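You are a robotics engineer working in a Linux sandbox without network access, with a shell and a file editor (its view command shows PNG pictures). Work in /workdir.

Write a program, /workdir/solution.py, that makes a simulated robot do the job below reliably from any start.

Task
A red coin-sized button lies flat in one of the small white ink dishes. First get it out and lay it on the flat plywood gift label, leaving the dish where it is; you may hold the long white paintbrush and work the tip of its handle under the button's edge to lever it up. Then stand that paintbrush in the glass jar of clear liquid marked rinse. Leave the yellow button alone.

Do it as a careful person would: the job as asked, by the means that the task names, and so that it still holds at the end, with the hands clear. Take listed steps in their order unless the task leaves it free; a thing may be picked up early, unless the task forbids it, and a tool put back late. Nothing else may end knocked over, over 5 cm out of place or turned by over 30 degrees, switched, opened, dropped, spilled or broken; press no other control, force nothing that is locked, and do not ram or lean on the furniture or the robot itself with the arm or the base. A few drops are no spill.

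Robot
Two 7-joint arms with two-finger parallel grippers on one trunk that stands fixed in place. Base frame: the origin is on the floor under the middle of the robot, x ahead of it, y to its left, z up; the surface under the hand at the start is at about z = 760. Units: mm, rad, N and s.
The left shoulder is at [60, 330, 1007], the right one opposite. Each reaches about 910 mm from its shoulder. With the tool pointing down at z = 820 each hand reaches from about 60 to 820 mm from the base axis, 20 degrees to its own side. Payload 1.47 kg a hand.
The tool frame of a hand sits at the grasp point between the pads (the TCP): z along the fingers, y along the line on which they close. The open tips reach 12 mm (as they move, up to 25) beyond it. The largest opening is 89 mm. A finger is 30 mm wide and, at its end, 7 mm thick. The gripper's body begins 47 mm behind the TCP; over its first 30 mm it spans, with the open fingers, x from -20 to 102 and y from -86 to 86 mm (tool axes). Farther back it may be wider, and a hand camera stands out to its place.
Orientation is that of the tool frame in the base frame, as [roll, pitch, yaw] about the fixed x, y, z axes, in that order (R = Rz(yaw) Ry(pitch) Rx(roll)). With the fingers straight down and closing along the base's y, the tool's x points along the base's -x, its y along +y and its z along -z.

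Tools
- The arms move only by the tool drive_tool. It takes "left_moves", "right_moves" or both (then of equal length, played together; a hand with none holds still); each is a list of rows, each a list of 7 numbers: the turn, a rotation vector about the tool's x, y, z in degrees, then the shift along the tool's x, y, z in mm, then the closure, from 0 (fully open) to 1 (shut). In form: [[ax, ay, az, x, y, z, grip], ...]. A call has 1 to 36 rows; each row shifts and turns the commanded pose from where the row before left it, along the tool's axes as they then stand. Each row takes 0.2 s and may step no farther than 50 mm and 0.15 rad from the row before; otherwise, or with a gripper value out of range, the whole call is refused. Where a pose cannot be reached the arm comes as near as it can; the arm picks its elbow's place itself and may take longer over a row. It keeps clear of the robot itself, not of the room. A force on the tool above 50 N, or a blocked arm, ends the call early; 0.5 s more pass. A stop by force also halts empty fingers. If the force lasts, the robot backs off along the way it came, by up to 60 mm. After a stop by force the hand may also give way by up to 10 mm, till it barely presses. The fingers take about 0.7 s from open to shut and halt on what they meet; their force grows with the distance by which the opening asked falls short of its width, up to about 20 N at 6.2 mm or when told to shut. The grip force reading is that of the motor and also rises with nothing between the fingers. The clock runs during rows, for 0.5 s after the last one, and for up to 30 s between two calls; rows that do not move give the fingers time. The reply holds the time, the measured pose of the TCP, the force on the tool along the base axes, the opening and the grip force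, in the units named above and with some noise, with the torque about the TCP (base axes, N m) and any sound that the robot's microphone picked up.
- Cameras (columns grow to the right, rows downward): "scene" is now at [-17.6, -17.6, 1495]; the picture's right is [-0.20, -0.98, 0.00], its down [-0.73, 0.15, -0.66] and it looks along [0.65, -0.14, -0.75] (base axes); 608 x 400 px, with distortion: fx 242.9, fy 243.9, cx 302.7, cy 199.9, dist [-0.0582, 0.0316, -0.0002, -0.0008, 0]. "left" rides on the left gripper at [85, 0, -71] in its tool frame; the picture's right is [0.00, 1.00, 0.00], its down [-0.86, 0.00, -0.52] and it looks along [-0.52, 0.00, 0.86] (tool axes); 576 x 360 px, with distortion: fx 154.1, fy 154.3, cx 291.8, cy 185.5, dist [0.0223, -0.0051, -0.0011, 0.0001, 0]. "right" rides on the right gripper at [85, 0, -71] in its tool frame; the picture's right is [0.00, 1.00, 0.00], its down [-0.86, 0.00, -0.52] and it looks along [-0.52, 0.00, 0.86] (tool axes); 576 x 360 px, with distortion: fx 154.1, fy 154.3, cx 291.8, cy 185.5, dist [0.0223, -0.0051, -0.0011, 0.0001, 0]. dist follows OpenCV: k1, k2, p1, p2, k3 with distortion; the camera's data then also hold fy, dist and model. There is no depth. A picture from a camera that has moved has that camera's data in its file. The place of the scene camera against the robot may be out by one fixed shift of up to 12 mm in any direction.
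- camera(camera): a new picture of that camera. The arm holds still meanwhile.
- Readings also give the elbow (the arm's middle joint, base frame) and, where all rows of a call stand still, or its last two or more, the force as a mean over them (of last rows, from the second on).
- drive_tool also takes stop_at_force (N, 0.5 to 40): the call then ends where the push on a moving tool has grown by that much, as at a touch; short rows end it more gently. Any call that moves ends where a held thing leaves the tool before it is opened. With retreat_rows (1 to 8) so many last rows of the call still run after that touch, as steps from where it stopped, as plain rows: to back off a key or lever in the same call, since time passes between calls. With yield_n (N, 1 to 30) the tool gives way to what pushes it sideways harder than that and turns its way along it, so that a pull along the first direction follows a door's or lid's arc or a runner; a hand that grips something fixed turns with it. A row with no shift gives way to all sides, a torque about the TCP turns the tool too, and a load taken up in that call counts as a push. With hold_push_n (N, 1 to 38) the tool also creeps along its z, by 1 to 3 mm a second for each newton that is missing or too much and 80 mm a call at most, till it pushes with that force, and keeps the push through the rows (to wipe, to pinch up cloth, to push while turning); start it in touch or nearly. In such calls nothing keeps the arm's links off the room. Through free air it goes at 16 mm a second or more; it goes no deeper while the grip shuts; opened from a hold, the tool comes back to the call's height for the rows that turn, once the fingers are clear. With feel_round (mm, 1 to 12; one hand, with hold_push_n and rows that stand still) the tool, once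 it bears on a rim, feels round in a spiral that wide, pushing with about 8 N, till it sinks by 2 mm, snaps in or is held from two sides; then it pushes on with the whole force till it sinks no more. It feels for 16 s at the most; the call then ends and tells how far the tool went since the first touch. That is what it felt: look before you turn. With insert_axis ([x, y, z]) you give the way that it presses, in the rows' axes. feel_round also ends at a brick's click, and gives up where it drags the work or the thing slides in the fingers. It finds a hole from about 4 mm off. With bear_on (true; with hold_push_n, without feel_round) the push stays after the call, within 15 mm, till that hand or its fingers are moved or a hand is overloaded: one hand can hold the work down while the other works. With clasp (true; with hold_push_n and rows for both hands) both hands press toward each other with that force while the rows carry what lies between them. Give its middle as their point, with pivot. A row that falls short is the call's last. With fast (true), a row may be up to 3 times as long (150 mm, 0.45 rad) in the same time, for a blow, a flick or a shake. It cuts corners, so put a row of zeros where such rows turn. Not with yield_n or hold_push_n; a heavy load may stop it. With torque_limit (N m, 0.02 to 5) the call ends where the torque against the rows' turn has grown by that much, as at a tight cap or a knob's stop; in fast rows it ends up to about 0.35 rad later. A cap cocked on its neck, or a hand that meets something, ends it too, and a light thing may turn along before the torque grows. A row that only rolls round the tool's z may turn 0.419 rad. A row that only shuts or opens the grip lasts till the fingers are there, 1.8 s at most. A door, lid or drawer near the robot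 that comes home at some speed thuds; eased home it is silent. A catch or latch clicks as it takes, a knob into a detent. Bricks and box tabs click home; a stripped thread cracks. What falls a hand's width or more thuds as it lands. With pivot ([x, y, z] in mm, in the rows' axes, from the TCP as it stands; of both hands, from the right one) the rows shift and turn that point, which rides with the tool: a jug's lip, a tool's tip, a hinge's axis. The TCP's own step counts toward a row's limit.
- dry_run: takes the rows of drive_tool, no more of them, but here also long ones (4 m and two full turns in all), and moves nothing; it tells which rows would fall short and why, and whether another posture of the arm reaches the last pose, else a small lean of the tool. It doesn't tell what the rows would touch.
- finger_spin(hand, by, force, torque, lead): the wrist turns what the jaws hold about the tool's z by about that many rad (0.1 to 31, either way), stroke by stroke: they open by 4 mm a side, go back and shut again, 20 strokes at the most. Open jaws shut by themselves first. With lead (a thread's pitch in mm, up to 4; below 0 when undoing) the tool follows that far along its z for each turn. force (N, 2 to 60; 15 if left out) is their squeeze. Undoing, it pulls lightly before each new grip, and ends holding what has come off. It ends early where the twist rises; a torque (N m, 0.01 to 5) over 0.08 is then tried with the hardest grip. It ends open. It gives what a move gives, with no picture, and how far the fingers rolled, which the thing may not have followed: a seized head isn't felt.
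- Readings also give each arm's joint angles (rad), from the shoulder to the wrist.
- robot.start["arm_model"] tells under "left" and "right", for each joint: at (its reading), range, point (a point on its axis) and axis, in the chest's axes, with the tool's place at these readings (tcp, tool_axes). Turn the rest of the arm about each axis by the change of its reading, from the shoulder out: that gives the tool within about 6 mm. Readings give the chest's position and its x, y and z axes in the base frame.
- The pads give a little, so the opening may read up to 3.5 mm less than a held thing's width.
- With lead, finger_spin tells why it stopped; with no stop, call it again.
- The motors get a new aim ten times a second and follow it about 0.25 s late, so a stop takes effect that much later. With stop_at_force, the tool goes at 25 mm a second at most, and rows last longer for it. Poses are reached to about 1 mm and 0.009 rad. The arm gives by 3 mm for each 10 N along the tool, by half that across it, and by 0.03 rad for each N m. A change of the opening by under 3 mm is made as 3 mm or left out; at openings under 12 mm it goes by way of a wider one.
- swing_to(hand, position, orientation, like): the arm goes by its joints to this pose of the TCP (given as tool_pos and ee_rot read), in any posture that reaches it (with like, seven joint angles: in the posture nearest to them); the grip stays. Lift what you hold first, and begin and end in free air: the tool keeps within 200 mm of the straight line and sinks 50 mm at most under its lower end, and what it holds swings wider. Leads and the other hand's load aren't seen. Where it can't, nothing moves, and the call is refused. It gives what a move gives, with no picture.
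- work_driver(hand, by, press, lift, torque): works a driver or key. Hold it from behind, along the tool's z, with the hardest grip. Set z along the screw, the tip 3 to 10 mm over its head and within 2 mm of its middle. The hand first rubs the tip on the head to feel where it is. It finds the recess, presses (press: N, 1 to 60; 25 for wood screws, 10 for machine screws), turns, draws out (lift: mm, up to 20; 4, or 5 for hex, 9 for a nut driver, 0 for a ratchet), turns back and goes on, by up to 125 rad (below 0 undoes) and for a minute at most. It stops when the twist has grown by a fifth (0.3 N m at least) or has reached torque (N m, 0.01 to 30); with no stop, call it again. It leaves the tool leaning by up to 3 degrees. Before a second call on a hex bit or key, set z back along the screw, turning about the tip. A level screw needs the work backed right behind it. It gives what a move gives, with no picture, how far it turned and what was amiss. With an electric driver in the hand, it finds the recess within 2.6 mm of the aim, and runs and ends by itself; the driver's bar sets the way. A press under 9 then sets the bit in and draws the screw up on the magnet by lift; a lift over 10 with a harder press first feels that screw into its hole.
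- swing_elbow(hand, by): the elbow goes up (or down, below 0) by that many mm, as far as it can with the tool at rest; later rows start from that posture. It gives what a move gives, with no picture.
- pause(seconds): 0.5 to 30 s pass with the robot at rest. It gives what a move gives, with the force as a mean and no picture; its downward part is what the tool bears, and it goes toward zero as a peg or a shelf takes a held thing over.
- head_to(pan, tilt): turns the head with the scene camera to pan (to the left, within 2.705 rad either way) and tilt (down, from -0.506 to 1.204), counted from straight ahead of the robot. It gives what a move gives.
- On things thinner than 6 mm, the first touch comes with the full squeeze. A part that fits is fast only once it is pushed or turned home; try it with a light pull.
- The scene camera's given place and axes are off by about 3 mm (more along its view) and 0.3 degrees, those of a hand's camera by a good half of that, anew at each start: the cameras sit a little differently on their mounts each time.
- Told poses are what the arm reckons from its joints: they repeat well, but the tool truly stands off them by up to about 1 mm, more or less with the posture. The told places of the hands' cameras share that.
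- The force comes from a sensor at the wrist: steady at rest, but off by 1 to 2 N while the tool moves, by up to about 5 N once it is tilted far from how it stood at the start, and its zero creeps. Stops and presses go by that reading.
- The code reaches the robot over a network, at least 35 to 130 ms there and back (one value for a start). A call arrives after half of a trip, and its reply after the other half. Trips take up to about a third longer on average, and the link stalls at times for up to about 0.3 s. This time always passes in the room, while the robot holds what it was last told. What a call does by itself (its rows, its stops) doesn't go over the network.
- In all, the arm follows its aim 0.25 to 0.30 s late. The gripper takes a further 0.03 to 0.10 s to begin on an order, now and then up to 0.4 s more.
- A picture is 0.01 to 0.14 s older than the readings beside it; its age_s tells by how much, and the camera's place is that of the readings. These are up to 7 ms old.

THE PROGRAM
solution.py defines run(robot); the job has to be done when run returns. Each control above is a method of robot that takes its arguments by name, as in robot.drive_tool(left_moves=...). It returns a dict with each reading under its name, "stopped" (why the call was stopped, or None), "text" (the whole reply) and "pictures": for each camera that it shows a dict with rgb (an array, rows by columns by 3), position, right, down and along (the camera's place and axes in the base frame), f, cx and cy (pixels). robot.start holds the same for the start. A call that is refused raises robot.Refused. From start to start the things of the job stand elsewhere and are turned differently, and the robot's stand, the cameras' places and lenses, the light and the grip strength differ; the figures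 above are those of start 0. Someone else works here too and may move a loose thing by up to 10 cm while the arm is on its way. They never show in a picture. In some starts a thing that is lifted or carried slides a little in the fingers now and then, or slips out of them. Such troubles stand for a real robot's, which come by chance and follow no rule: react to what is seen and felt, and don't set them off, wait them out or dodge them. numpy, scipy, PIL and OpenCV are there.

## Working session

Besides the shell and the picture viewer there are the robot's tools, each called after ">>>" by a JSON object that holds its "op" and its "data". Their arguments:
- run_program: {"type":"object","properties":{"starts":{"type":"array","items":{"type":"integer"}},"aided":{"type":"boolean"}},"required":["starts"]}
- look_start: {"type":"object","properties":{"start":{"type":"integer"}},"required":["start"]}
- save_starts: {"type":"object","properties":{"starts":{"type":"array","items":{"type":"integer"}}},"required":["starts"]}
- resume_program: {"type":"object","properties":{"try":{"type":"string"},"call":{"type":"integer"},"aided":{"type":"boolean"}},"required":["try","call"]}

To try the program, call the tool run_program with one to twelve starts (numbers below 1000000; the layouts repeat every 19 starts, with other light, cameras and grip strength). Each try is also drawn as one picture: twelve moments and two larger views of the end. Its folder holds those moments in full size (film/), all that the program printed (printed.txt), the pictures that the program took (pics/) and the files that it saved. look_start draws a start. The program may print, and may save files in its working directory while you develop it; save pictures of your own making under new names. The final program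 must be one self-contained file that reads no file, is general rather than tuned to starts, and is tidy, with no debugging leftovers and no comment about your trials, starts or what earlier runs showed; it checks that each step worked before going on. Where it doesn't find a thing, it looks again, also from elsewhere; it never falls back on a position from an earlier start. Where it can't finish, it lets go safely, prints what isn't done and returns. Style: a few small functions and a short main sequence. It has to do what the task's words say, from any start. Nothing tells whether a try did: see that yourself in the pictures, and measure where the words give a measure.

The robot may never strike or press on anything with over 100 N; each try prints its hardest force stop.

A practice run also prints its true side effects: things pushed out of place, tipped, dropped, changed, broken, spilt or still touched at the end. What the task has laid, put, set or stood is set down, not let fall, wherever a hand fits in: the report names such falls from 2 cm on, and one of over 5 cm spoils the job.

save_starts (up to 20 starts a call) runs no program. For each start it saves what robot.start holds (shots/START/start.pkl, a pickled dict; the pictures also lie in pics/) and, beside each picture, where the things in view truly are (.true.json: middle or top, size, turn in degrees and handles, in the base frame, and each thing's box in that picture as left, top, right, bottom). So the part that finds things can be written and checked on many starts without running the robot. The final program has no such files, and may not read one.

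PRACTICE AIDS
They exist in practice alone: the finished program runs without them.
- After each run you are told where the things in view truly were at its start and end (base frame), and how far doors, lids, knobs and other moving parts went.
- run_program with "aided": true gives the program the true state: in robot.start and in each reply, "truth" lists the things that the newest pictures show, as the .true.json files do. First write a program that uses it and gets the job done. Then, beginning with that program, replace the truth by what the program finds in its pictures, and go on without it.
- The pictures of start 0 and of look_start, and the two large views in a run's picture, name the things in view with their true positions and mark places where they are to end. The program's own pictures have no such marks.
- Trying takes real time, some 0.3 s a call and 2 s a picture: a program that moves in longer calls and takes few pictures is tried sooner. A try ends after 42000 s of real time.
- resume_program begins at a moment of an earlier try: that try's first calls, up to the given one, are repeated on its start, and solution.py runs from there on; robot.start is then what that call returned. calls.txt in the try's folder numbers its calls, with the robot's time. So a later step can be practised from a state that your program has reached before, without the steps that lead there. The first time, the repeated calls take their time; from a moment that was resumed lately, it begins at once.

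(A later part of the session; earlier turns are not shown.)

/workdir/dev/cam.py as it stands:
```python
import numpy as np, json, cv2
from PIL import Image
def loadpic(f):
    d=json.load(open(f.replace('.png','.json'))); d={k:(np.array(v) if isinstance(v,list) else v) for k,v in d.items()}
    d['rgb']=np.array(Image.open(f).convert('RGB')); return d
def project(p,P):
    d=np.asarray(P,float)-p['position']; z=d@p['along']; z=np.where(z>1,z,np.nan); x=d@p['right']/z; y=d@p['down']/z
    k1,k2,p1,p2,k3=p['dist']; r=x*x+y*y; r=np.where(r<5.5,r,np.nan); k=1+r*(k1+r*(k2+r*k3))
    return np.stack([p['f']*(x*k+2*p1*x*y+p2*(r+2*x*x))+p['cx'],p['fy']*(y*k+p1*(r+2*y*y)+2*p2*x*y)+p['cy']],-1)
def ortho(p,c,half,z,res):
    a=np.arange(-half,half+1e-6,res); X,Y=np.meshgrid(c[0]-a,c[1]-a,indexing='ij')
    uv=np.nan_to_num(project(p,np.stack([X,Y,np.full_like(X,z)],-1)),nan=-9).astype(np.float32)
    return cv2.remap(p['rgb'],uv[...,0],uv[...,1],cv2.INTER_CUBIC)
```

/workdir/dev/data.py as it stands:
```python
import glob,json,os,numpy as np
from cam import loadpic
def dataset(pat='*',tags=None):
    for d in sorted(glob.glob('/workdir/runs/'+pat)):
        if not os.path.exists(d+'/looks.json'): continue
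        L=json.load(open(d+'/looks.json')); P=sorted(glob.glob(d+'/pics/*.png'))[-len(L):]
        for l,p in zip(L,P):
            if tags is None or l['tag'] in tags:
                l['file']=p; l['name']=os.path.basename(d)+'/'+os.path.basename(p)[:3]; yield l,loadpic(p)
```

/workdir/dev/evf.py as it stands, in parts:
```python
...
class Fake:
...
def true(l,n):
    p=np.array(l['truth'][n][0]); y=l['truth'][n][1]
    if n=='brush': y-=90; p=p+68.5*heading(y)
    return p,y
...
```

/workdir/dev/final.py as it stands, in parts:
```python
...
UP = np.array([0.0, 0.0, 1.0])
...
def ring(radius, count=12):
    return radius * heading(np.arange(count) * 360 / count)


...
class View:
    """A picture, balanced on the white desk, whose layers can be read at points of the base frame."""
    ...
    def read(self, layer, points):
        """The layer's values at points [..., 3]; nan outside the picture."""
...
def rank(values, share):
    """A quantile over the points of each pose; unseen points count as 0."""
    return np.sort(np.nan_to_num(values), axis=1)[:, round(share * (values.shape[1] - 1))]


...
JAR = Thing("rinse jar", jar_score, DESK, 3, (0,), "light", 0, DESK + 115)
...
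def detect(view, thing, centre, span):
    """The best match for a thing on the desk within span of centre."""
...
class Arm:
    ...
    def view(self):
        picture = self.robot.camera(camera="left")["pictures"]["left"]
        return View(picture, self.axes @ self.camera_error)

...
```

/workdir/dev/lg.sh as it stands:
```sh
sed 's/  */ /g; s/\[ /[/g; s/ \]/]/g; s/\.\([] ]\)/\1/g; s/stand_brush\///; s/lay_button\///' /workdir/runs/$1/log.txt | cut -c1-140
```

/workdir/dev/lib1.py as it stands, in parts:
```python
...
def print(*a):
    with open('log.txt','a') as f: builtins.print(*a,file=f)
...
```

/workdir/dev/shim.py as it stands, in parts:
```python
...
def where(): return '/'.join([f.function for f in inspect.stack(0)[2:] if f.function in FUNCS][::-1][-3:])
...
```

>>> {"op": "run_program", "data": {"starts": [3,16,7,9,10,12], "aided": true}}

```text
start 3: the program ran to its end; ended at 629 s after 437 calls; force stops 0; side effects: none; picture: runs/009_start3/film.png
truly, at the start (base frame, mm): red two-hole button middle [749.0, 84.0, 768.0], turned -90.0 degrees; plywood gift label middle [343.0, 89.0, 761.0], turned 37.0 degrees; white filbert brush middle [711.0, 27.0, 767.0], turned 47.0 degrees; rinse jar middle [472.0, -100.0, 792.0], turned 122.0 degrees; yellow two-hole button middle [400.0, -50.0, 762.0], turned -90.0 degrees; platform lid middle [611.0, 279.0, 774.0], turned to -0.2 degrees (shut 0.0, open 172.0); stamping platform middle [612.0, 281.0, 769.0], turned -90.0 degrees
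truly, at the end (base frame, mm): red two-hole button middle [341.0, 87.0, 765.0], turned -120.0 degrees; plywood gift label middle [343.0, 89.0, 761.0], turned 37.0 degrees; white filbert brush middle [423.0, 34.0, 766.0], turned 49.0 degrees; rinse jar middle [472.0, -100.0, 792.0], turned 122.0 degrees; spray pump middle [810.0, -274.0, 858.0], slid to -0.0 (shut 0.0, open 6.0); rose ink cap middle [816.0, -207.0, 843.0], turned -90.0 degrees; peach ink cap middle [858.0, -212.0, 843.0], turned -90.0 degrees; alcohol spray bottle middle [810.0, -274.0, 803.0], turned -90.0 degrees; rose ink bottle middle [816.0, -207.0, 811.0], turned -90.0 degrees; unglazed tile coaster middle [590.0, -385.0, 764.0], turned -90.0 degrees; clean mixing dish middle [710.0, -385.0, 767.0], turned -90.0 degrees; stained paper towel middle [759.0, -54.0, 762.0], its own corners [[613.0, 35.0, 762.0], [620.0, -154.0, 762.0], [905.0, -143.0, 762.0], [898.0, 46.0, 762.0]], 100% lying open; peach ink bottle middle [858.0, -212.0, 811.0], turned -90.0 degrees; craft mat middle [761.0, -55.0, 761.0], turned -90.0 degrees; white card middle [763.0, -51.0, 763.0], its own corners [[709.0, 20.0, 763.0], [708.0, -120.0, 763.0], [816.0, -121.0, 763.0], [817.0, 19.0, 763.0]], 100% lying open; grey foam cleaning dauber middle [630.0, -470.0, 795.0], turned -90.0 degrees
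truly, parts that move: platform lid turns from 0 (shut) to 172 (open) degrees: -0.2 at the start, -0.2 to -0.2 on the way, -0.2 at the end; spray pump slides from 0 (shut) to 6 (open) mm: -0 at the start, -0 to -0 on the way, -0 at the end
Setback: the held thing slipped out.
Setback: the button could not be picked up.
Setback: the button could not be picked up.
Setback: the button could not be picked up.
Setback: the button could not be picked up.
Setback: the brush could not be picked up.
Setback: the brush could not be picked up.
Setback: the brush could not be picked up.
Not done: the brush is not in the jar.

start 16: the program ran to its end; ended at 124 s after 80 calls; force stops 0; side effects: none; picture: runs/009_start16/film.png
truly, at the start (base frame, mm): red two-hole button middle [749.0, 34.0, 768.0], turned -90.0 degrees; plywood gift label middle [515.0, 79.0, 761.0], turned 8.0 degrees; white filbert brush middle [711.0, -22.0, 767.0], turned 47.0 degrees; rinse jar middle [486.0, -339.0, 792.0], turned -145.0 degrees; yellow two-hole button middle [400.0, -100.0, 762.0], turned -90.0 degrees; sponge middle [620.0, 530.0, 776.0]
truly, at the end (base frame, mm): red two-hole button middle [515.0, 79.0, 765.0], turned -96.0 degrees; plywood gift label middle [515.0, 79.0, 761.0], turned 7.0 degrees; white filbert brush middle [464.0, -381.0, 852.0], turned 158.0 degrees; rinse jar middle [486.0, -339.0, 792.0], turned -145.0 degrees; unglazed tile coaster middle [590.0, -435.0, 764.0], turned -90.0 degrees; yellow two-hole button middle [400.0, -100.0, 762.0], turned -90.0 degrees; grey foam cleaning dauber middle [630.0, -520.0, 795.0], turned -90.0 degrees; clean mixing dish middle [710.0, -435.0, 767.0], turned -90.0 degrees; felt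 ink dauber middle [690.0, -520.0, 795.0], turned -90.0 degrees; rose ink bottle middle [816.0, -257.0, 811.0], turned -90.0 degrees; stained paper towel middle [758.0, -102.0, 762.0], its own corners [[612.0, -13.0, 762.0], [619.0, -202.0, 762.0], [904.0, -191.0, 762.0], [897.0, -2.0, 762.0]], 100% lying open; craft mat middle [761.0, -105.0, 761.0], turned -90.0 degrees; white card middle [762.0, -99.0, 763.0], its own corners [[708.0, -29.0, 763.0], [707.0, -168.0, 763.0], [815.0, -169.0, 763.0], [816.0, -29.0, 763.0]], 100% lying open
truly, parts that move: platform lid turns from 0 (shut) to 172 (open) degrees: -0.2 at the start, -0.2 to -0.2 on the way, -0.2 at the end; spray pump slides from 0 (shut) to 6 (open) mm: -0 at the start, -0 to -0 on the way, -0 at the end

start 7: the program ran to its end; ended at 547 s after 391 calls; force stops 0; side effects: none; picture: runs/009_start7/film.png
truly, at the start (base frame, mm): red two-hole button middle [699.0, 134.0, 768.0], turned -90.0 degrees; plywood gift label middle [334.0, 182.0, 761.0], turned -88.0 degrees; white filbert brush middle [661.0, 77.0, 767.0], turned 47.0 degrees; rinse jar middle [387.0, -162.0, 792.0], turned -13.0 degrees; platform lid middle [561.0, 329.0, 774.0], turned to -0.2 degrees (shut 0.0, open 172.0); stamping platform middle [562.0, 331.0, 769.0], turned -90.0 degrees; yellow two-hole button middle [350.0, 0.0, 762.0], turned -90.0 degrees
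truly, at the end (base frame, mm): red two-hole button middle [707.0, 142.0, 768.0], turned -135.0 degrees; plywood gift label middle [334.0, 182.0, 761.0], turned -88.0 degrees; white filbert brush middle [661.0, 77.0, 767.0], turned 47.0 degrees; rinse jar middle [387.0, -162.0, 792.0], turned -13.0 degrees; dish of thinned peach ink middle [693.0, 127.0, 769.0], turned -96.0 degrees; three-colour ink swatch middle [732.0, 215.0, 761.0], its own corners [[700.0, 246.0, 760.0], [700.0, 183.0, 762.0], [763.0, 183.0, 762.0], [763.0, 246.0, 760.0]], 100% lying open; dish of thinned rose ink middle [793.0, 131.0, 769.0], turned -90.0 degrees; grey ink swatch middle [805.0, 215.0, 761.0], its own corners [[774.0, 246.0, 760.0], [774.0, 183.0, 762.0], [836.0, 183.0, 762.0], [836.0, 246.0, 760.0]], 100% lying open; black ink cube lid middle [700.0, 310.0, 776.0], turned -90.0 degrees; white card middle [712.0, 1.0, 763.0], its own corners [[659.0, 71.0, 762.0], [658.0, -69.0, 763.0], [766.0, -69.0, 763.0], [767.0, 70.0, 763.0]], 100% lying open; stained paper towel middle [708.0, -2.0, 762.0], its own corners [[562.0, 86.0, 762.0], [570.0, -103.0, 762.0], [855.0, -91.0, 762.0], [847.0, 98.0, 762.0]], 100% lying open; black ink cube middle [700.0, 310.0, 768.0], turned -90.0 degrees; craft mat middle [711.0, -5.0, 761.0], turned -90.0 degrees; platform lid middle [561.0, 329.0, 774.0], turned to -0.2 degrees (shut 0.0, open 172.0); stamping platform middle [562.0, 331.0, 769.0], turned -90.0 degrees; rose ink cap middle [766.0, -157.0, 843.0], turned -90.0 degrees
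truly, parts that move: platform lid turns from 0 (shut) to 172 (open) degrees: -0.2 at the start, -0.2 to -0.2 on the way, -0.2 at the end; spray pump slides from 0 (shut) to 6 (open) mm: -0 at the start, -0 to -0 on the way, -0 at the end
Setback: the held thing slipped out.
solution.py:400: RuntimeWarning: invalid value encountered in arccos
  lean = np.degrees(np.arccos(-arm.pose(point, turn, lean)[1][2, 2]))
Setback: a place is out of reach.
Setback: the button could not be picked up.
Setback: the button could not be picked up.
Setback: the button could not be picked up.
Setback: the button could not be picked up.
Setback: a place is out of reach.
Setback: the button could not be picked up.
Not done: the button is not on the label and the brush is not in the jar.

start 9: the program ran to its end; ended at 126 s after 80 calls; force stops 0; side effects: none; picture: runs/009_start9/film.png
truly, at the start (base frame, mm): red two-hole button middle [749.0, 134.0, 768.0], turned -90.0 degrees; plywood gift label middle [325.0, 23.0, 761.0], turned -59.0 degrees; white filbert brush middle [711.0, 77.0, 767.0], turned 47.0 degrees; rinse jar middle [460.0, -177.0, 792.0], turned -124.0 degrees; yellow two-hole button middle [400.0, 0.0, 762.0], turned -90.0 degrees; unglazed tile coaster middle [590.0, -335.0, 764.0], turned -90.0 degrees; grey foam cleaning dauber middle [630.0, -420.0, 795.0], turned -90.0 degrees; spray pump middle [810.0, -223.0, 858.0], slid to -0.0 (shut 0.0, open 6.0); rose ink cap middle [816.0, -157.0, 843.0], turned -90.0 degrees; clean mixing dish middle [710.0, -335.0, 767.0], turned -90.0 degrees; sponge middle [620.0, 630.0, 776.0]
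truly, at the end (base frame, mm): red two-hole button middle [326.0, 24.0, 765.0], turned -123.0 degrees; plywood gift label middle [325.0, 23.0, 761.0], turned -59.0 degrees; white filbert brush middle [503.0, -153.0, 853.0], turned -65.0 degrees; rinse jar middle [460.0, -177.0, 792.0], turned -124.0 degrees; yellow two-hole button middle [400.0, 0.0, 762.0], turned -90.0 degrees; unglazed tile coaster middle [590.0, -335.0, 764.0], turned -90.0 degrees; grey foam cleaning dauber middle [630.0, -420.0, 795.0], turned -90.0 degrees; clean mixing dish middle [710.0, -335.0, 767.0], turned -90.0 degrees; spray pump middle [810.0, -223.0, 858.0], slid to -0.0 (shut 0.0, open 6.0); felt ink dauber middle [690.0, -420.0, 795.0], turned -90.0 degrees; rose ink cap middle [816.0, -157.0, 843.0], turned -90.0 degrees; alcohol spray bottle middle [810.0, -223.0, 803.0], turned -90.0 degrees
truly, parts that move: spray pump slides from 0 (shut) to 6 (open) mm: -0 at the start, -0 to -0 on the way, -0 at the end; platform lid turns from 0 (shut) to 172 (open) degrees: -0.2 at the start, -0.2 to -0.2 on the way, -0.2 at the end

start 10: the program ran to its end; ended at 113 s after 77 calls; force stops 0; side effects: none; picture: runs/009_start10/film.png
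truly, at the start (base frame, mm): red two-hole button middle [749.0, 34.0, 768.0], turned -90.0 degrees; plywood gift label middle [484.0, 73.0, 761.0], turned 51.0 degrees; white filbert brush middle [711.0, -22.0, 767.0], turned 47.0 degrees; rinse jar middle [346.0, -110.0, 792.0], turned -17.0 degrees; yellow two-hole button middle [400.0, -100.0, 762.0], turned -90.0 degrees; platform lid middle [611.0, 229.0, 774.0], turned to -0.2 degrees (shut 0.0, open 172.0)
truly, at the end (base frame, mm): red two-hole button middle [486.0, 73.0, 765.0], turned -110.0 degrees; plywood gift label middle [484.0, 73.0, 761.0], turned 51.0 degrees; white filbert brush middle [388.0, -88.0, 853.0], turned -68.0 degrees; rinse jar middle [346.0, -110.0, 792.0], turned -17.0 degrees
truly, parts that move: platform lid turns from 0 (shut) to 172 (open) degrees: -0.2 at the start, -0.2 to -0.2 on the way, -0.2 at the end

start 12: the program ran to its end; ended at 125 s after 80 calls; force stops 0; side effects: none; picture: runs/009_start12/film.png
truly, at the start (base frame, mm): red two-hole button middle [749.0, 84.0, 768.0], turned -90.0 degrees; plywood gift label middle [427.0, 221.0, 761.0], turned 9.0 degrees; white filbert brush middle [711.0, 27.0, 767.0], turned 47.0 degrees; rinse jar middle [514.0, -270.0, 792.0], turned 172.0 degrees; yellow two-hole button middle [400.0, -50.0, 762.0], turned -90.0 degrees; platform lid middle [611.0, 279.0, 774.0], turned to -0.2 degrees (shut 0.0, open 172.0); stamping platform middle [612.0, 281.0, 769.0], turned -90.0 degrees
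truly, at the end (base frame, mm): plywood gift label middle [427.0, 221.0, 761.0], turned 9.0 degrees; white filbert brush middle [560.0, -263.0, 852.0], turned -84.0 degrees; rinse jar middle [514.0, -270.0, 792.0], turned 172.0 degrees; unglazed tile coaster middle [590.0, -385.0, 764.0], turned -90.0 degrees; grey foam cleaning dauber middle [630.0, -470.0, 795.0], turned -90.0 degrees; clean mixing dish middle [710.0, -385.0, 767.0], turned -90.0 degrees; spray pump middle [810.0, -273.0, 858.0], slid to -0.0 (shut 0.0, open 6.0); felt ink dauber middle [690.0, -470.0, 795.0], turned -90.0 degrees; rose ink cap middle [816.0, -207.0, 843.0], turned -90.0 degrees; alcohol spray bottle middle [810.0, -273.0, 803.0], turned -90.0 degrees; rose ink bottle middle [816.0, -207.0, 811.0], turned -90.0 degrees; peach ink cap middle [858.0, -211.0, 843.0], turned -90.0 degrees; stained paper towel middle [758.0, -53.0, 762.0], its own corners [[612.0, 36.0, 762.0], [620.0, -153.0, 762.0], [905.0, -141.0, 762.0], [896.0, 48.0, 762.0]], 100% lying open; craft mat middle [761.0, -55.0, 761.0], turned -90.0 degrees
truly, parts that move: platform lid turns from 0 (shut) to 172 (open) degrees: -0.2 at the start, -0.2 to -0.2 on the way, -0.2 at the end; spray pump slides from 0 (shut) to 6 (open) mm: -0 at the start, -0 to -0 on the way, -0 at the end
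```

```bash
cd /workdir && sh dev/lg.sh 009_start3 | grep -v "grip \[.* 0\.[0-9] F" | sed -n '18,62p' | cut -c1-125; echo ......; sh dev/lg.sh 009_start3 | grep -v "grip \[.* 0\.[0-9] F" | grep -n -A32 "SEE brush 450" | head -50 | cut -c1-125
```

```text
 T btn([749, 84, 767], -90, 0)
16 26.6 pick_up [750.4 83.7 792.1] [180 -4 -20] w 30.8 0.1 F [0.3 -0.3 -0.1] 
 T btn([749, 84, 768], -90, 0)
19 29.6 pick_up/touch [750.6 83.5 791.5] [180 -4 -19] w 24.8 0.1 F [0 -0.3 0.1] TOUCH
 T btn([749, 84, 767], -90, 0)
20 30.9 pick_up/grip [750.6 83.6 791.7] [180 -4 -19] w 23.4 18.4 F [0.4 -0.2 -0.1] 
 T btn([749, 84, 768], -90, 0)
21 32.7 pick_up/rise [750.7 83.2 805.7] [180 -4 -19] w 23.4 18.4 F [0.2 -0.3 -0.1] 
 T btn([749, 84, 782], -90, 0)
22 33.7 pick_up/rise [746.9 86.3 864.2] [180 -4 -19] w 23.4 18.7 F [0.1 -0.3 -0.8] 
 T btn([745, 87, 840], -90, 0)
23 35.4 find [596.8 86.9 864.2] [180 -3 -27] w 22.0 0.0 F [0.2 -0.3 -0.3] stopped in row 6 (left hand): the held thing left t
 T btn([626, 78, 764], -101, 0)
24 37.3 withdraw/rise [596.9 87.1 1039.9] [180 -3 -27] w 21.7 0.1 F [0.2 -0.2 -0.1] 
25 40.1 button_is_laid/find [344.6 89 864.8] [180 0 -40] w 22.0 0.2 F [0.3 -0.3 0] 
 SEE label 130 0.95 [344.2 89] 36 err [1.2 0]
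27 43.6 button_is_laid/find [747.1 84.9 866.2] [-180 -4 -20] w 22.0 0.0 F [0.7 -0.5 0.4] 
 SEE btn 130 0.02 [787.3 -40.8] 0 err [161.3 -118.8]
29 46.4 button_is_laid/find/candidates [529.5 20.9 1035.5] [-180 -30 -33] w 22.0 0.0 F [0.7 -0.5 0.3] 
 SEE btn 450 0.94 [624.5 78.6] 0 err [-1.5 0.6]
31 48.7 button_is_laid/find [624.2 79 863.8] [180 0 -24] w 21.7 0.0 F [0.2 0 0] 
 SEE btn 130 1.13 [627.8 77.7] 0 err [1.8 -0.3]
34 50.6 find [627.6 77.3 865.2] [180 0 -24] w 30.8 0.1 F [0.1 0 -0.2] 
 SEE btn 130 1.15 [627.7 77.8] 0 err [1.7 -0.2]
36 51.5 pick_up [628.3 78.3 846.5] [-180 0 -24] w 30.8 0.0 F [0.4 -0.4 0] 
37 54.1 pick_up [627.9 77.7 801.1] [180 0 -24] w 30.8 0.1 F [0.5 -0.3 -0.1] 
38 57.7 pick_up/touch [627.4 77.4 793.3] [180 0 -24] w 30.8 0.0 F [0 -0.4 0.2] TOUCH
39 58.5 pick_up [627.4 77.3 794.2] [180 0 -24] w 30.8 0.0 F [0.2 -0.4 -0.3] 
 T brush([711, 27, 768], 47, 89)
 T brush([711, 27, 767], 47, 89)
42 61.8 pick_up/touch [627.4 77.3 793.7] [180 0 -24] w 24.8 0.1 F [0.1 -0.2 0.1] TOUCH
 T brush([711, 27, 767], 47, 88)
 T brush([711, 27, 767], 48, 88)
 T brush([714, 30, 767], 47, 89)
46 66.5 pick_up/rise [627.3 77.7 807.4] [180 0 -24] w 30.8 0.0 F [0 0 -0.5] 
47 67.5 pick_up/rise [627.2 77 865.2] [180 0 -24] w 30.8 0.0 F [0.3 -0.2 -0.7] 
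49 69.1 find [627.2 78.2 865.1] [180 0 -24] w 30.8 0.0 F [0.3 0 -0.5] 
 SEE btn 130 1.13 [627.9 78] 0 err [1.9 -0]
51 72.2 pick_up [628.1 77.3 845.7] [-180 0 67] w 30.8 0.1 F [-0.1 -0.3 -0.5] 
52 74.6 pick_up [628.5 79 800.8] [180 0 66] w 30.8 0.0 F [0.2 -0.4 -0.4] 
53 78.0 pick_up/touch [628.5 78.9 793.3] [180 0 66] w 30.8 0.1 F [0.1 -0.4 0.6] TOUCH
54 78.8 pick_up [628.5 79 794.1] [180 0 66] w 30.8 0.0 F [0.1 -0.3 -0.2] 
 T brush([714, 30, 767], 48, 89)
57 82.6 pick_up/touch [628.5 79.3 793.7] [180 0 66] w 24.8 0.4 F [0.2 -0.7 0.2] TOUCH
 T brush([714, 31, 767], 47, 89)
......
311: SEE brush 450 0.45 [618.8 -218.2] 105 err [144.1 -207.3]
312-331 479.3 find [626.6 -265.8 898.6] [165 25 101] w 26.2 0.1 F [0.6 -0.5 -0.4] 
313- SEE brush 130 0.66 [616.3 -208.1] 71 err [141.6 -197.2]
314-333 482.2 pick_up [591.2 -258.8 844.6] [162 10 70] w 26.2 0.0 F [0.6 -0.4 -0.4] 
315-334 484.9 pick_up [590.6 -259 799.3] [162 10 70] w 26.2 0.0 F [0.5 -0.3 -0.3] 
316-335 488.2 pick_up/touch [590.8 -258.8 791.5] [162 10 70] w 26.2 0.0 F [0.4 -0.5 -0.2] TOUCH
317-336 488.9 pick_up [590.7 -259 792.7] [162 10 70] w 26.2 0.1 F [0.3 -0.6 -0.2] 
318-342 495.8 pick_up/touch [590.5 -258.9 789.3] [162 10 70] w 11.2 0.0 F [0.5 -0.6 -0.1] 
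319-346 500.3 pick_up/rise [590.4 -258.9 802.6] [162 10 70] w 16.8 0.1 F [0.1 -0.6 -0.4] 
320-347 501.9 pick_up/rise [590.6 -259.2 898.6] [162 10 70] w 16.8 0.1 F [0.3 -0.9 -0.4] 
321-!!! SETBACK the brush could not be picked up
322-348 503.5 withdraw/rise [569.1 -234.5 1039.6] [162 10 70] w 16.8 0.0 F [0.3 -0.2 -0.1] 
323-349 507.7 button_is_laid/find [344.4 89 864.7] [180 0 -40] w 16.8 0.0 F [0.1 -0.5 -0.4] 
324- SEE label 130 0.92 [344.3 88.9] 36 err [1.3 -0.1]
325-351 508.6 button_is_laid/find [342 86.5 864.7] [-180 0 -41] w 16.8 0.2 F [0.4 -0.6 -0.4] 
326- SEE btn 130 1.22 [342.6 86.4] 0 err [1.6 -0.6]
327-353 511.1 find [520.3 -50.5 900] [180 0 -40] w 16.8 0.0 F [0.2 -0.8 -0.6] 
328- SEE jar 130 0.32 [477.2 -100.2] 0 err [5.2 -0.2]
329-355 512.0 find [527.2 -52.5 899.9] [-180 0 -39] w 16.8 0.0 F [0.6 -1 -0.6] 
330- SEE jar 130 0.38 [476.5 -98.8] 0 err [4.5 1.2]
331-357 512.9 find [526.9 -50.1 899.7] [180 0 -39] w 16.8 0.0 F [0.5 -0.8 -0.8] 
332- SEE jar 130 0.38 [476.8 -100] 0 err [4.8 -0]
333-359 513.9 find [527 -51.2 900.1] [-180 0 -39] w 16.8 0.1 F [0.5 -0.5 -0.7] 
334- SEE jar 130 0.35 [467.4 -100.6] 0 err [-4.6 -0.6]
335-361 515.9 find/candidates [529.1 22.8 1036.7] [-180 -30 -33] w 16.8 0.1 F [0.7 -0.6 -0.6] 
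336- SEE jar 450 0.87 [469.7 -101] 0 err [-2.3 -1]
337-363 518.2 find [519.8 -53.2 900.8] [180 0 -39] w 16.8 0.1 F [0.8 -0.5 -0.1] 
338- SEE jar 130 0.38 [468.8 -101.5] 0 err [-3.2 -1.5]
339-365 519.1 find [519.9 -53.5 899.8] [180 0 -40] w 16.8 0.1 F [0.1 -0.4 -0.3] 
340- SEE jar 130 0.4 [468.3 -100] 0 err [-3.7 -0]
341-367 520.0 find [519.2 -52 899.6] [-180 0 -40] w 16.8 0.0 F [0.6 -0.5 -0.6] 
342- SEE jar 130 0.48 [468.1 -99.8] 0 err [-3.9 0.2]
343-370 525.3 find [590.8 -258.9 898.7] [162 10 70] w 26.9 0.1 F [0.4 -0.3 -0.3] 
--
352: SEE brush 450 0.41 [619 -217.9] 105 err [144.3 -207]
353-380 543.5 find [625.9 -267.2 897] [166 25 102] w 26.9 0.0 F [1.1 -0.6 -0.2] 
354- SEE brush 130 0.66 [616.4 -209.3] 72 err [141.7 -198.4]
355-382 545.8 pick_up [591.7 -260.1 843.7] [161 10 70] w 26.9 0.0 F [0.5 -0.5 -0.2] 
356-383 548.4 pick_up [591.2 -259.9 799.2] [162 10 70] w 26.9 0.1 F [0.8 -0.5 -0.3] 
357-384 551.9 pick_up/touch [591.3 -259.8 791.7] [162 10 70] w 26.9 0.0 F [0.7 -0.4 0.1] TOUCH
358-385 553.5 pick_up [591.3 -259.8 791.7] [162 10 70] w 26.9 0.1 F [0.7 -0.5 -0.3] 
359-386 554.3 pick_up [591.4 -259.7 792.7] [162 10 70] w 26.9 0.1 F [0.7 -0.5 -0.5] 
360-392 561.5 pick_up/touch [590.9 -259.8 789.2] [162 10 70] w 10.8 0.0 F [0.8 -0.7 -0.2] TOUCH
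361-396 566.6 pick_up/rise [590.8 -260.2 802.8] [162 10 70] w 17.1 0.0 F [1 -0.4 -0.7] 
362-397 568.2 pick_up/rise [590.4 -260 898] [162 10 70] w 17.1 0.0 F [1.1 -0.2 -0.5] 
363-!!! SETBACK the brush could not be picked up
364-398 569.8 withdraw/rise [567.4 -235.8 1036.9] [162 10 70] w 17.1 0.0 F [1.1 -1.1 -0.8] 
365-399 574.0 button_is_laid/find [343.7 88.3 865.3] [-180 0 -40] w 17.1 0.0 F [0.6 -0.5 -0.4] 
366- SEE label 130 0.93 [344.2 89] 36 err [1.2 0]
367-401 574.8 button_is_laid/find [343.3 86 865.3] [-180 0 -41] w 17.1 0.1 F [0.6 -0.6 -0.9] 
```

```bash
cd /workdir && sh dev/lg.sh 009_start7 | grep -v "grip \[.* 0\.[0-9] F" | sed -n '12,75p' | cut -c1-125
```

```text
 SEE btn 450 0.85 [701.8 135.4] 0 err [2.8 1.4]
10 19.6 button_is_laid/find [700.9 136.4 864.7] [180 0 -17] w 88.8 0.1 F [-0.1 0 0.1] 
 SEE btn 130 0.92 [700.2 134.2] 0 err [1.2 0.2]
13 22.8 find [700.6 133.7 864.7] [180 0 -17] w 30.7 0.0 F [-0.1 0 0] 
 SEE btn 130 0.96 [700 134.2] 0 err [1 0.2]
15 23.8 pick_up [700.5 134.3 847.2] [180 0 -17] w 30.7 0.0 F [0 -0.1 0.2] 
16 26.5 pick_up [700 134.8 800.6] [180 0 -17] w 30.7 0.0 F [0 0.1 0.2] 
17 30.9 pick_up/touch [700.2 134.7 790.4] [180 0 -17] w 30.7 0.1 F [-0.1 -0.2 0.5] TOUCH
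 T btn([699, 134, 767], -90, 0)
18 31.7 pick_up [700.3 134.7 791.7] [180 0 -17] w 30.7 0.0 F [0 0 0.1] 
 T btn([699, 134, 768], -90, 0)
21 35.1 pick_up/touch [700.4 134.3 790.9] [180 0 -17] w 24.7 0.0 F [-0.2 0.1 0.8] TOUCH
 T btn([699, 134, 767], -90, 0)
22 36.6 pick_up/grip [700.2 134.4 791.2] [-180 0 -17] w 23.5 17.1 F [-0.1 0 0.2] 
 T btn([699, 135, 768], -90, 0)
23 38.2 pick_up/rise [699.8 134.6 804.5] [-180 0 -17] w 23.5 17.7 F [-0.1 0 0.1] 
 T btn([699, 135, 781], -90, 0)
24 39.8 pick_up/rise [699.8 134.6 865.6] [180 0 -17] w 18.7 0.1 F [-0.1 0.2 0] stopped in row 3 (left hand): the held thing l
 T btn([710, 149, 768], -129, 0)
25 42.4 withdraw/rise [687.7 138.5 1039.1] [180 0 -17] w 22.1 0.0 F [0.2 0.1 0.1] 
26 46.9 button_is_laid/find [336 182.2 866.1] [-180 0 -28] w 22.1 0.2 F [0.2 0.2 0.2] 
 SEE label 130 0.9 [335.9 181.9] 86 err [1.9 -0.1]
28 50.4 button_is_laid/find [700.1 133.9 864.2] [180 0 -17] w 22.1 0.1 F [0.3 -0.3 0.3] 
 SEE btn 130 1.09 [711.8 149.7] 0 err [1.8 0.7]
30 51.8 button_is_laid/find [711.2 149.8 864.5] [-180 0 -16] w 22.1 0.1 F [0 0.1 -0.1] 
 SEE btn 130 0.98 [711.6 150.1] 0 err [1.6 1.1]
33 53.9 find [712.3 150.8 864.5] [180 0 -15] w 31.2 0.0 F [0 -0.2 0.1] 
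 SEE btn 130 0.94 [711.7 150] 0 err [1.7 1]
35 55.1 pick_up [711 149.6 846.5] [180 0 -16] w 31.2 0.0 F [0 0 -0.1] 
36 57.8 pick_up [712.4 150.2 801.6] [-180 0 -15] w 31.2 0.0 F [0.1 0.1 0.2] 
37 59.4 pick_up/touch [712.8 150 800.4] [-180 0 -15] w 31.2 0.0 F [-0.2 0.1 0.6] TOUCH
38 60.3 pick_up [712.7 150.2 801.3] [-180 0 -15] w 31.2 0.1 F [0.1 0.1 0.1] 
41 64.5 pick_up/touch [712.9 150.2 800.8] [-180 0 -15] w 25.2 0.1 F [-0.1 0 0.4] TOUCH
 T btn([710, 149, 768], -130, 0)
 T btn([710, 147, 768], -130, 0) dish([698, 132, 769], -91, 0)
 T btn([710, 148, 768], -130, 0) dish([698, 132, 769], -90, 0)
45 69.2 pick_up/rise [712.4 150.9 864.1] [-180 0 -15] w 31.2 0.1 F [-0.1 0.1 -0.1] 
47 71.0 find [711.7 149.5 865.4] [-180 0 -15] w 31.2 0.1 F [0.1 0.2 0.1] 
 SEE btn 130 0.93 [711.3 148.1] 0 err [1.3 0.1]
49 73.8 withdraw/rise [694.7 155.6 1038.7] [180 0 -15] w 31.2 0.0 F [-0.1 0.1 -0.1] 
50 77.3 button_is_laid/find [336.3 183.4 864.1] [-180 0 -28] w 31.2 0.1 F [-0.1 0.2 -0.2] 
 SEE label 130 0.91 [335.5 182.1] 95 err [1.5 0.1]
52 80.8 button_is_laid/find [711.3 147.1 863.2] [180 0 -16] w 31.2 0.0 F [0.1 -0.1 0.6] 
 SEE btn 130 0.94 [711.3 148.2] 0 err [1.3 0.2]
55 82.7 find [711.7 148.3 865.5] [180 0 -16] w 31.2 0.1 F [0.1 0.2 -0.2] 
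 SEE btn 130 0.93 [711.6 148.3] 0 err [1.6 0.3]
57 83.7 pick_up [712.1 148.3 846.4] [-179 0 -15] w 31.2 0.1 F [0.4 0.2 0.2] 
58 86.4 pick_up [711.7 148.3 800.3] [-180 0 -16] w 31.2 0.1 F [0.4 0.2 0.2] 
 T dish([698, 132, 769], -91, 0)
59 87.7 pick_up/touch [711.8 148.3 800.3] [-180 0 -16] w 31.2 0.0 F [0.2 0.3 0.7] TOUCH
 T dish([698, 133, 769], -91, 0)
60 88.6 pick_up [711 147.7 801.5] [-180 0 -16] w 31.2 0.1 F [0 0.2 -0.2] 
63 92.8 pick_up/touch [711.3 147.4 801] [180 0 -16] w 25.2 0.0 F [-0.1 -0.1 0.8] TOUCH
 T btn([709, 147, 768], -130, 0) dish([698, 132, 769], -91, 0)
 T dish([698, 131, 769], -91, 0)
67 98.0 pick_up/rise [711 148.5 864.7] [180 0 -16] w 31.2 0.1 F [0 0.2 -0.1] 
69 99.8 find [711.2 148.3 864.8] [180 0 -16] w 31.2 0.1 F [0.1 0.1 0.1] 
 SEE btn 130 0.91 [711.1 147.1] 0 err [2.1 0.1]
71 103.2 pick_up [712 146.7 845.8] [180 0 74] w 31.2 0.1 F [0.2 0.1 -0.1] 
72 106.5 pick_up [711.1 146.9 801.9] [-180 0 74] w 31.2 0.1 F [0.2 0.1 0.1] 
73 108.0 pick_up/touch [711.1 146.7 800.6] [-180 0 74] w 31.2 0.0 F [0 0.2 0.6] TOUCH
74 109.0 pick_up [711.2 146.9 801.7] [-180 0 74] w 31.2 0.0 F [0.2 0 0.1] 
77 113.2 pick_up/touch [711.2 146.9 800.7] [-180 0 74] w 25.2 0.3 F [0.2 -0.1 0.7] TOUCH
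 T dish([697, 131, 769], -91, 0)
```

```bash
cd /workdir && sh dev/lg.sh 009_start3 | grep -n "T .*b\|SETB\|left t\|SEE btn 450" | sed -n '14,200p' | awk '{k=$0; sub(/^[0-9]+: /,"",k); print}' | cut -c1-100 | awk 'NR%3==0 || /SETB|left t/' | head -50; sh dev/lg.sh 009_start3 | grep -n " w [0-9.]* [1-9][0-9.]* F" | cut -c1-110
```

```text
60: T brush([714, 30, 767], 47, 89)
76: T brush([714, 32, 767], 48, 89)
93: T brush([715, 32, 767], 49, 89)
108: T brush([715, 32, 767], 50, 89)
116: T brush([716, 33, 767], 51, 89)
137: T brush([717, 34, 767], 50, 89)
143: T brush([718, 35, 767], 52, 89)
155: T brush([717, 35, 767], 53, 89)
163: T brush([716, 38, 767], 53, 89)
180: T brush([717, 38, 767], 54, 89)
213: T brush([716, 37, 767], 54, 89)
222: T btn([625, 78, 764], -101, 0) brush([715, 36, 767], 55, 89)
241: T brush([714, 37, 767], 55, 89)
256: T brush([714, 38, 767], 55, 89)
271: T brush([714, 38, 767], 56, 89)
278: T brush([713, 39, 767], 56, 89)
300: T btn([623, 74, 764], -102, 0) brush([712, 37, 767], 58, 89)
316: T brush([713, 38, 767], 61, 89)
338: T btn([621, 71, 764], -104, 0)
352: T brush([712, 39, 767], 61, 89)
374: T btn([620, 69, 764], -105, 0) brush([713, 39, 767], 62, 89)
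382: T btn([620, 68, 778], -104, 0) brush([714, 39, 782], 64, 89)
389: T btn([341, 88, 809], -120, 0) brush([424, 35, 812], 48, 89)
395: T btn([341, 87, 765], -120, 0) brush([423, 34, 766], 49, 91)
432:!!! SETBACK the brush could not be picked up
483:!!! SETBACK the brush could not be picked up
523:!!! SETBACK the brush could not be picked up
26:20 30.9 pick_up/grip [750.6 83.6 791.7] [180 -4 -19] w 23.4 18.4 F [0.4 -0.2 -0.1] 
28:21 32.7 pick_up/rise [750.7 83.2 805.7] [180 -4 -19] w 23.4 18.4 F [0.2 -0.3 -0.1] 
30:22 33.7 pick_up/rise [746.9 86.3 864.2] [180 -4 -19] w 23.4 18.7 F [0.1 -0.3 -0.8] 
376:301 428.4 pick_up/grip [623.3 70.8 787.4] [180 0 -25] w 30.1 4.5 F [0.1 -0.8 -0.8] 
378:302 434.0 pick_up/grip [623.3 70.8 787.4] [180 0 -25] w 30.1 12.0 F [0 -0.8 -0.6] 
380:303 435.1 pick_up/touch [623.4 70.8 787.4] [180 0 -25] w 30.1 12.0 F [0.1 -0.7 -0.3] TOUCH
381:304 436.7 pick_up/rise [623.2 70.2 802] [180 0 -25] w 30.1 11.6 F [0 -0.5 -0.9] 
383:305 437.9 pick_up/rise [622.9 71.4 863.8] [180 0 -24] w 30.1 11.7 F [0.3 -0.7 -1] 
385:306 440.5 find [344.2 90 864.1] [-180 0 -40] w 30.1 11.4 F [0.2 -0.6 -0.9] 
388:308 441.8 set_down [345 88.8 832.5] [-180 0 -40] w 30.1 11.6 F [0 -0.6 -0.7] 
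390:309 444.0 set_down [345 88.7 796.8] [180 0 -40] w 30.1 11.8 F [0.3 -0.6 -0.7] 
392:310 447.6 set_down/touch [345.2 88.6 788.7] [180 0 -40] w 30.1 11.7 F [0.2 -1 -0.5] TOUCH
```

```bash
cd /workdir/dev
cat > ds2.py <<'EOF'
from data import *
from final import *
np.set_printoptions(precision=1,suppress=True,linewidth=220)
def views(pat,thing=None,span=None):
    for l,p in dataset(pat):
        if 'cal' in l and (thing is None or l.get('thing')==thing) and (span is None or l.get('span')==span):
            yield l,p,View(p,np.array(l['R'])@l['cal'])
def orth(p,v,c,half=50,z=766,res=.4):
    from cam import ortho
    q=dict(p); q['position']=v.origin
    return ortho(q,c,half,z,res)
def sheet(ims,cols,out='/workdir/v.png'):
    ims=list(ims)
    while len(ims)%cols: ims.append(0*ims[0])
    cv2.imwrite(out,np.vstack([np.hstack(ims[i:i+cols]) for i in range(0,len(ims),cols)])[...,::-1])
EOF
python3 - <<'EOF'
from ds2 import *
ims=[]
for run,idx in (('009_start3',(0,4,8,16)),('009_start7',(0,3,6,12,20,30)),('009_start9',(0,)),('009_start10',(0,)),('009_start12',(0,)),('009_start16',(0,)),('008_start6',(0,))):
    V=list(views(run,'btn',130))
    for i in idx:
        l,p,v=V[min(i,len(V)-1)]; ims.append(orth(p,v,l['truth']['btn'][0],60))
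sheet(ims,5)
EOF
```

```text
(no output)
```

View /workdir/v.png

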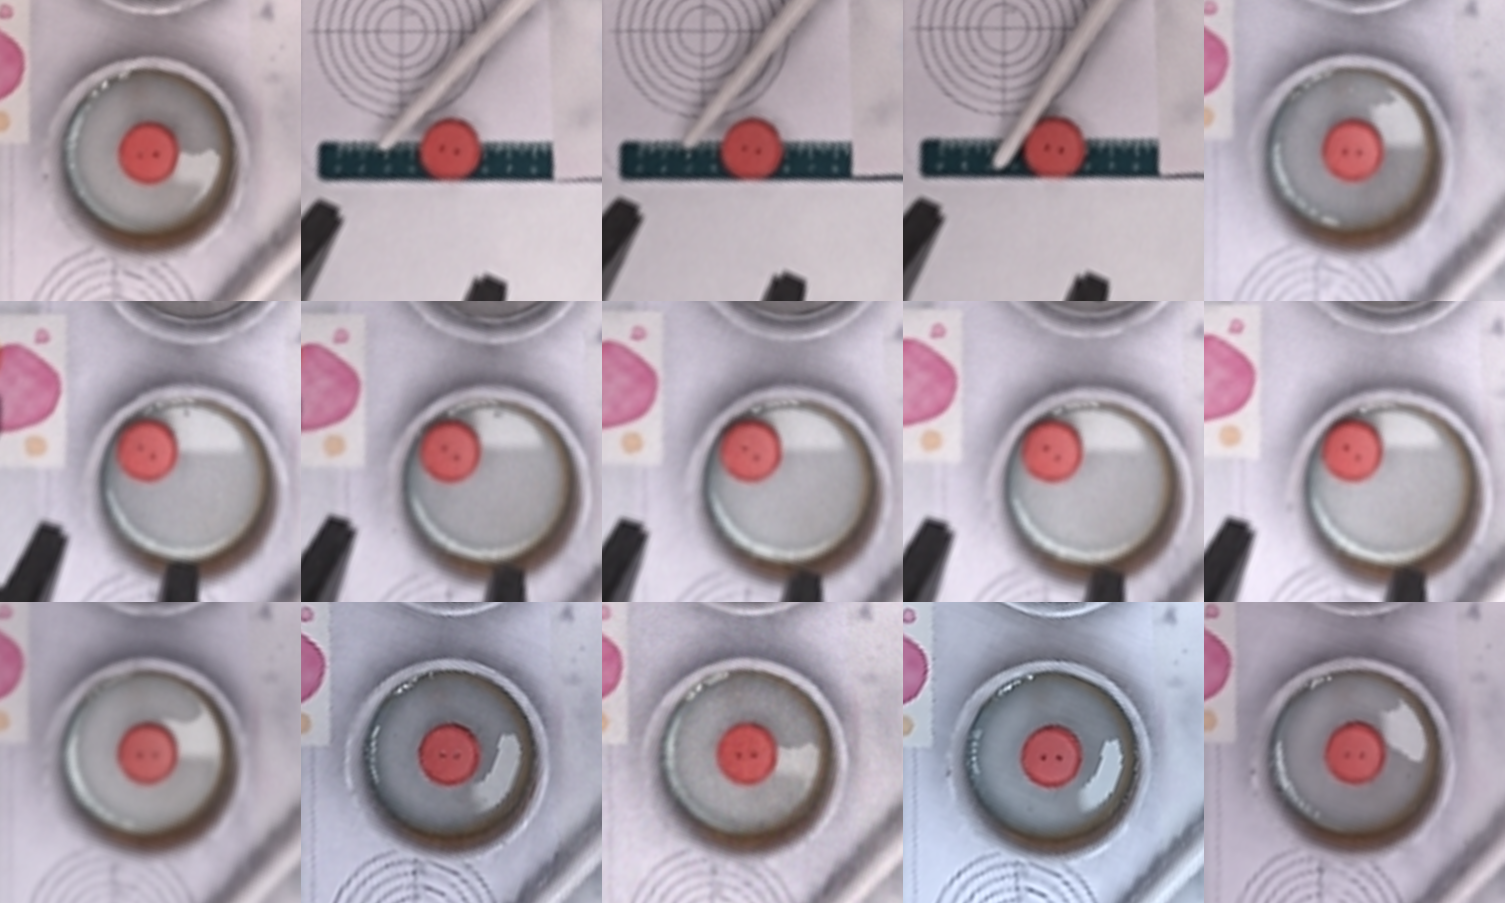

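```bash
cd /workdir/dev && grep -h "SEE jar 130" ../runs/009_start{16,9,10,12}/log.txt ../runs/008_start6/log.txt | cut -c10-; python3 - <<'EOF'
from ds2 import *
ims=[]
for run,idx in (('009_start3',(0,2)),('009_start9',(0,1)),('009_start10',(0,1)),('009_start16',(0,1)),('008_start6',(1,))):
    V=list(views(run,'jar',130))
    for i in idx:
        l,p,v=V[min(i,len(V)-1)]; ims.append(orth(p,v,l['truth']['jar'][0],75,800,.5))
l,p,v=list(views('009_start3','brush',130))[0]; ims.append(orth(p,v,(616,-208),75,768,.5))
sheet(ims,5)
EOF
```

```text
r 130 1.54 [ 484.2 -338.8] 0 err [-1.8  0.2]
r 130 1.45 [ 484.9 -338.2] 0 err [-1.1  0.8]
r 130 0.88 [ 461.6 -175.4] 0 err [1.6 1.6]
r 130 0.92 [ 461.6 -175. ] 0 err [1.6 2. ]
r 130 0.69 [ 346.7 -108.8] 0 err [0.7 1.2]
r 130 0.75 [ 346.  -107.9] 0 err [-0.   2.1]
r 130 0.93 [ 514.7 -268.9] 0 err [0.7 1.1]
r 130 1.16 [ 513.5 -268.9] 0 err [-0.5  1.1]
r 130 1.26 [504.1  49.1] 0 err [ 0.1 -0.9]
r 130 1.21 [504.5  48.9] 0 err [ 0.5 -1.1]
```

View /workdir/v.png

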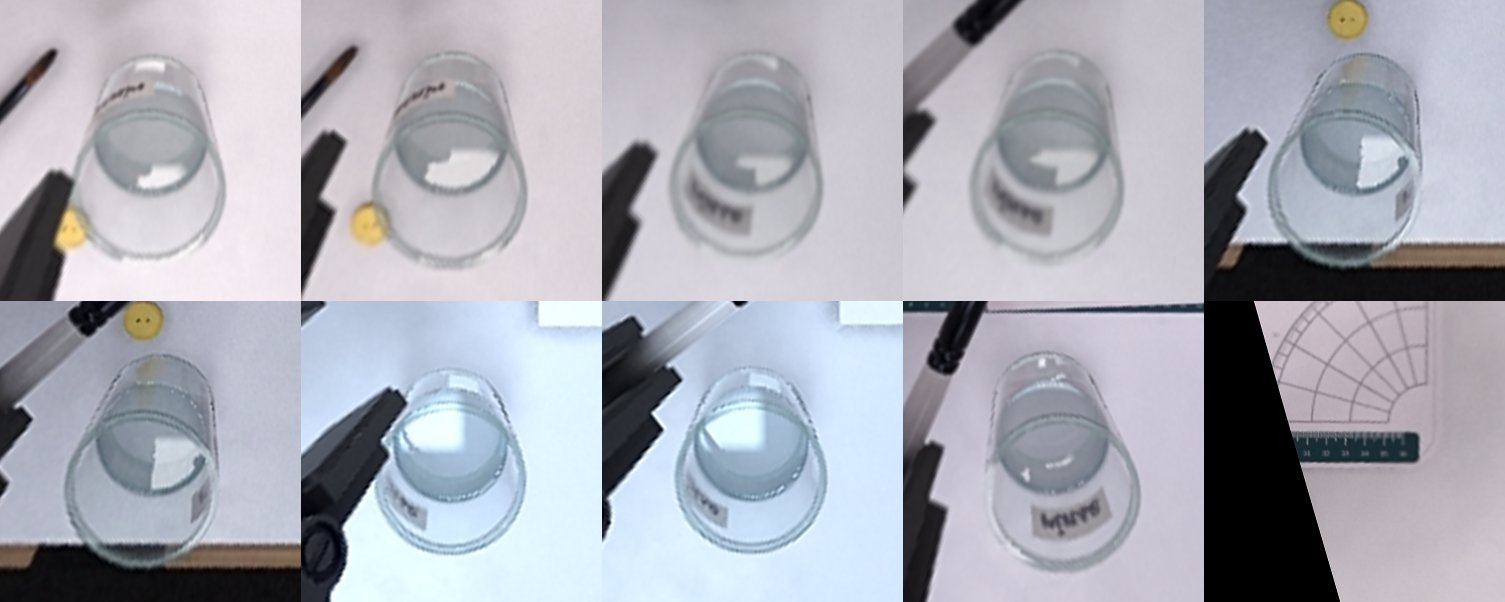

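```bash
cd /workdir/dev && cat > ev2.py <<'EOF'
from ds2 import *
import final as F, evf
def allviews(n,span):
    for l,p,v in views('0*',n,span): yield l,v
    tags={('jar',130):['jar','jar_held'],('brush',130):['brush','brush_hover'],('label',130):['label','label_held'],('btn',130):['btn_far','btn','btn_hover']}.get((n,span),['wide'])
    for l,p in dataset('005*',tags): yield l,evf.Fake(l,p).v
def stats(n,thing,span,data=None):
    S=[];E=[];Fa=[];N=[];seen={}
    for l,v in data or allviews(n,span):
        key=l['name'].split('/')[0]; seen[key]=seen.get(key,0)+1
        if seen[key]>5: continue
        g,y=evf.true(l,n); s=detect(v,thing,g+[2,1,0],12); S.append(s.score); E.append(np.hypot(*(s.at-g)[:2])); N.append(l['name'])
        far=thing._replace(score=lambda view,at,ax:np.where(np.hypot(*(at-g)[:,:2].T)>40,thing.score(view,at,ax),-1))
        f=detect(v,far,g if span<200 else (540,15),span); Fa.append((round(f.score,2),*np.array(f.at[:2]).astype(int).tolist()))
    o=np.argsort(S); S=np.array(S); E=np.array(E)
    print(n,span,len(S),'low',[(N[i],round(float(S[i]),2)) for i in o[:4]],'q25/med',np.percentile(S,[25,50]).round(2).tolist(),'err',np.percentile(E[S>.45],[50,90,100]),'false',[tuple(map(float,f)) for f in sorted(Fa)[-3:]])
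if __name__=='__main__':
    def mk(q,qr,div):
        def jar_score(view, at, axis):
            rim, beyond = (view.read("glass", at[:, None] + ring(r, 24) + 65 * UP) for r in (31.3, 37))
            liquid, around = (view.read("glass", at[:, None] + ring(r) + 28 * UP) for r in (25, 52))
            return np.clip(rank(rim - beyond, qr) / div,0,None)*np.clip((rank(liquid, q) - rank(around, 0.6)) / 0.03,0,1)
        return JAR._replace(score=jar_score)
    for span in (130,450):
        D=list(allviews('jar',span))
        stats('jar',JAR,span,D)
        for a in ((.4,.4,.02),(.5,.3,.015),(.5,.4,.02)): print(a,end=' '); stats('jar',mk(*a),span,D)
EOF
python3 ev2.py
```

```text
jar 130 33 low [('009_start3/400', 0.33), ('009_start3/404', 0.38), ('009_start3/406', 0.39), ('009_start3/402', 0.42)] q25/med [0.87, 1.27] err [1.6 2.5 3.1] false [(0.09000000357627869, 472.0, -257.0), (0.10000000149011612, 609.0, -259.0), (0.11999999731779099, 303.0, -98.0)]
(0.4, 0.4, 0.02) jar 130 33 low [('009_start9/084', 0.99), ('009_start3/406', 1.18), ('009_start9/058', 1.24), ('009_start3/402', 1.28)] q25/med [1.49, 2.08] err [0.6 1.4 1.9] false [(0.05999999865889549, 376.0, 72.0), (0.07999999821186066, 457.0, 57.0), (0.10000000149011612, 303.0, -98.0)]
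(0.5, 0.3, 0.015) jar 130 33 low [('009_start9/084', 1.36), ('009_start9/058', 1.49), ('009_start3/406', 1.62), ('009_start3/402', 1.72)] q25/med [1.94, 2.65] err [0.7 1.4 1.9] false [(0.07999999821186066, 362.0, -311.0), (0.10000000149011612, 457.0, 57.0), (0.10999999940395355, 303.0, -98.0)]
(0.5, 0.4, 0.02) jar 130 33 low [('009_start9/084', 1.1), ('009_start9/058', 1.24), ('009_start3/406', 1.27), ('009_start12/084', 1.44)] q25/med [1.57, 2.08] err [0.7 1.4 2. ] false [(0.10999999940395355, 458.0, 57.0), (0.11999999731779099, 303.0, -98.0), (0.11999999731779099, 463.0, -383.0)]
jar 450 24 low [('005_start4/004', -0.06), ('009_start16/054', 0.0), ('005_start8/004', 0.19), ('005_start11/004', 0.22)] q25/med [0.32, 0.68] err [1.4 2.9 3. ] false [(0.3400000035762787, 618.0, -9.0), (0.3400000035762787, 714.0, 341.0), (0.3799999952316284, 707.0, 344.0)]
(0.4, 0.4, 0.02) jar 450 24 low [('009_start16/054', 0.0), ('005_start4/004', 0.0), ('005_start11/004', 0.25), ('005_start8/004', 0.44)] q25/med [0.84, 1.02] err [1.5 2.1 3.5] false [(0.4000000059604645, 707.0, 342.0), (0.44999998807907104, 707.0, 341.0), (0.5699999928474426, 706.0, 297.0)]
(0.5, 0.3, 0.015) jar 450 24 low [('009_start16/054', 0.0), ('005_start4/004', 0.0), ('005_start11/004', 0.21), ('005_start8/004', 0.7)] q25/med [1.08, 1.28] err [1.2 2.3 4.1] false [(0.6100000143051147, 741.0, 294.0), (0.6200000047683716, 742.0, 293.0), (0.6899999976158142, 741.0, 293.0)]
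(0.5, 0.4, 0.02) jar 450 24 low [('009_start16/054', 0.0), ('005_start4/004', 0.0), ('005_start11/004', 0.25), ('005_start8/004', 0.63)] q25/med [0.89, 1.05] err [1.4 2.4 4.3] false [(0.6000000238418579, 707.0, 336.0), (0.6100000143051147, 741.0, 294.0), (0.6200000047683716, 741.0, 294.0)]
```

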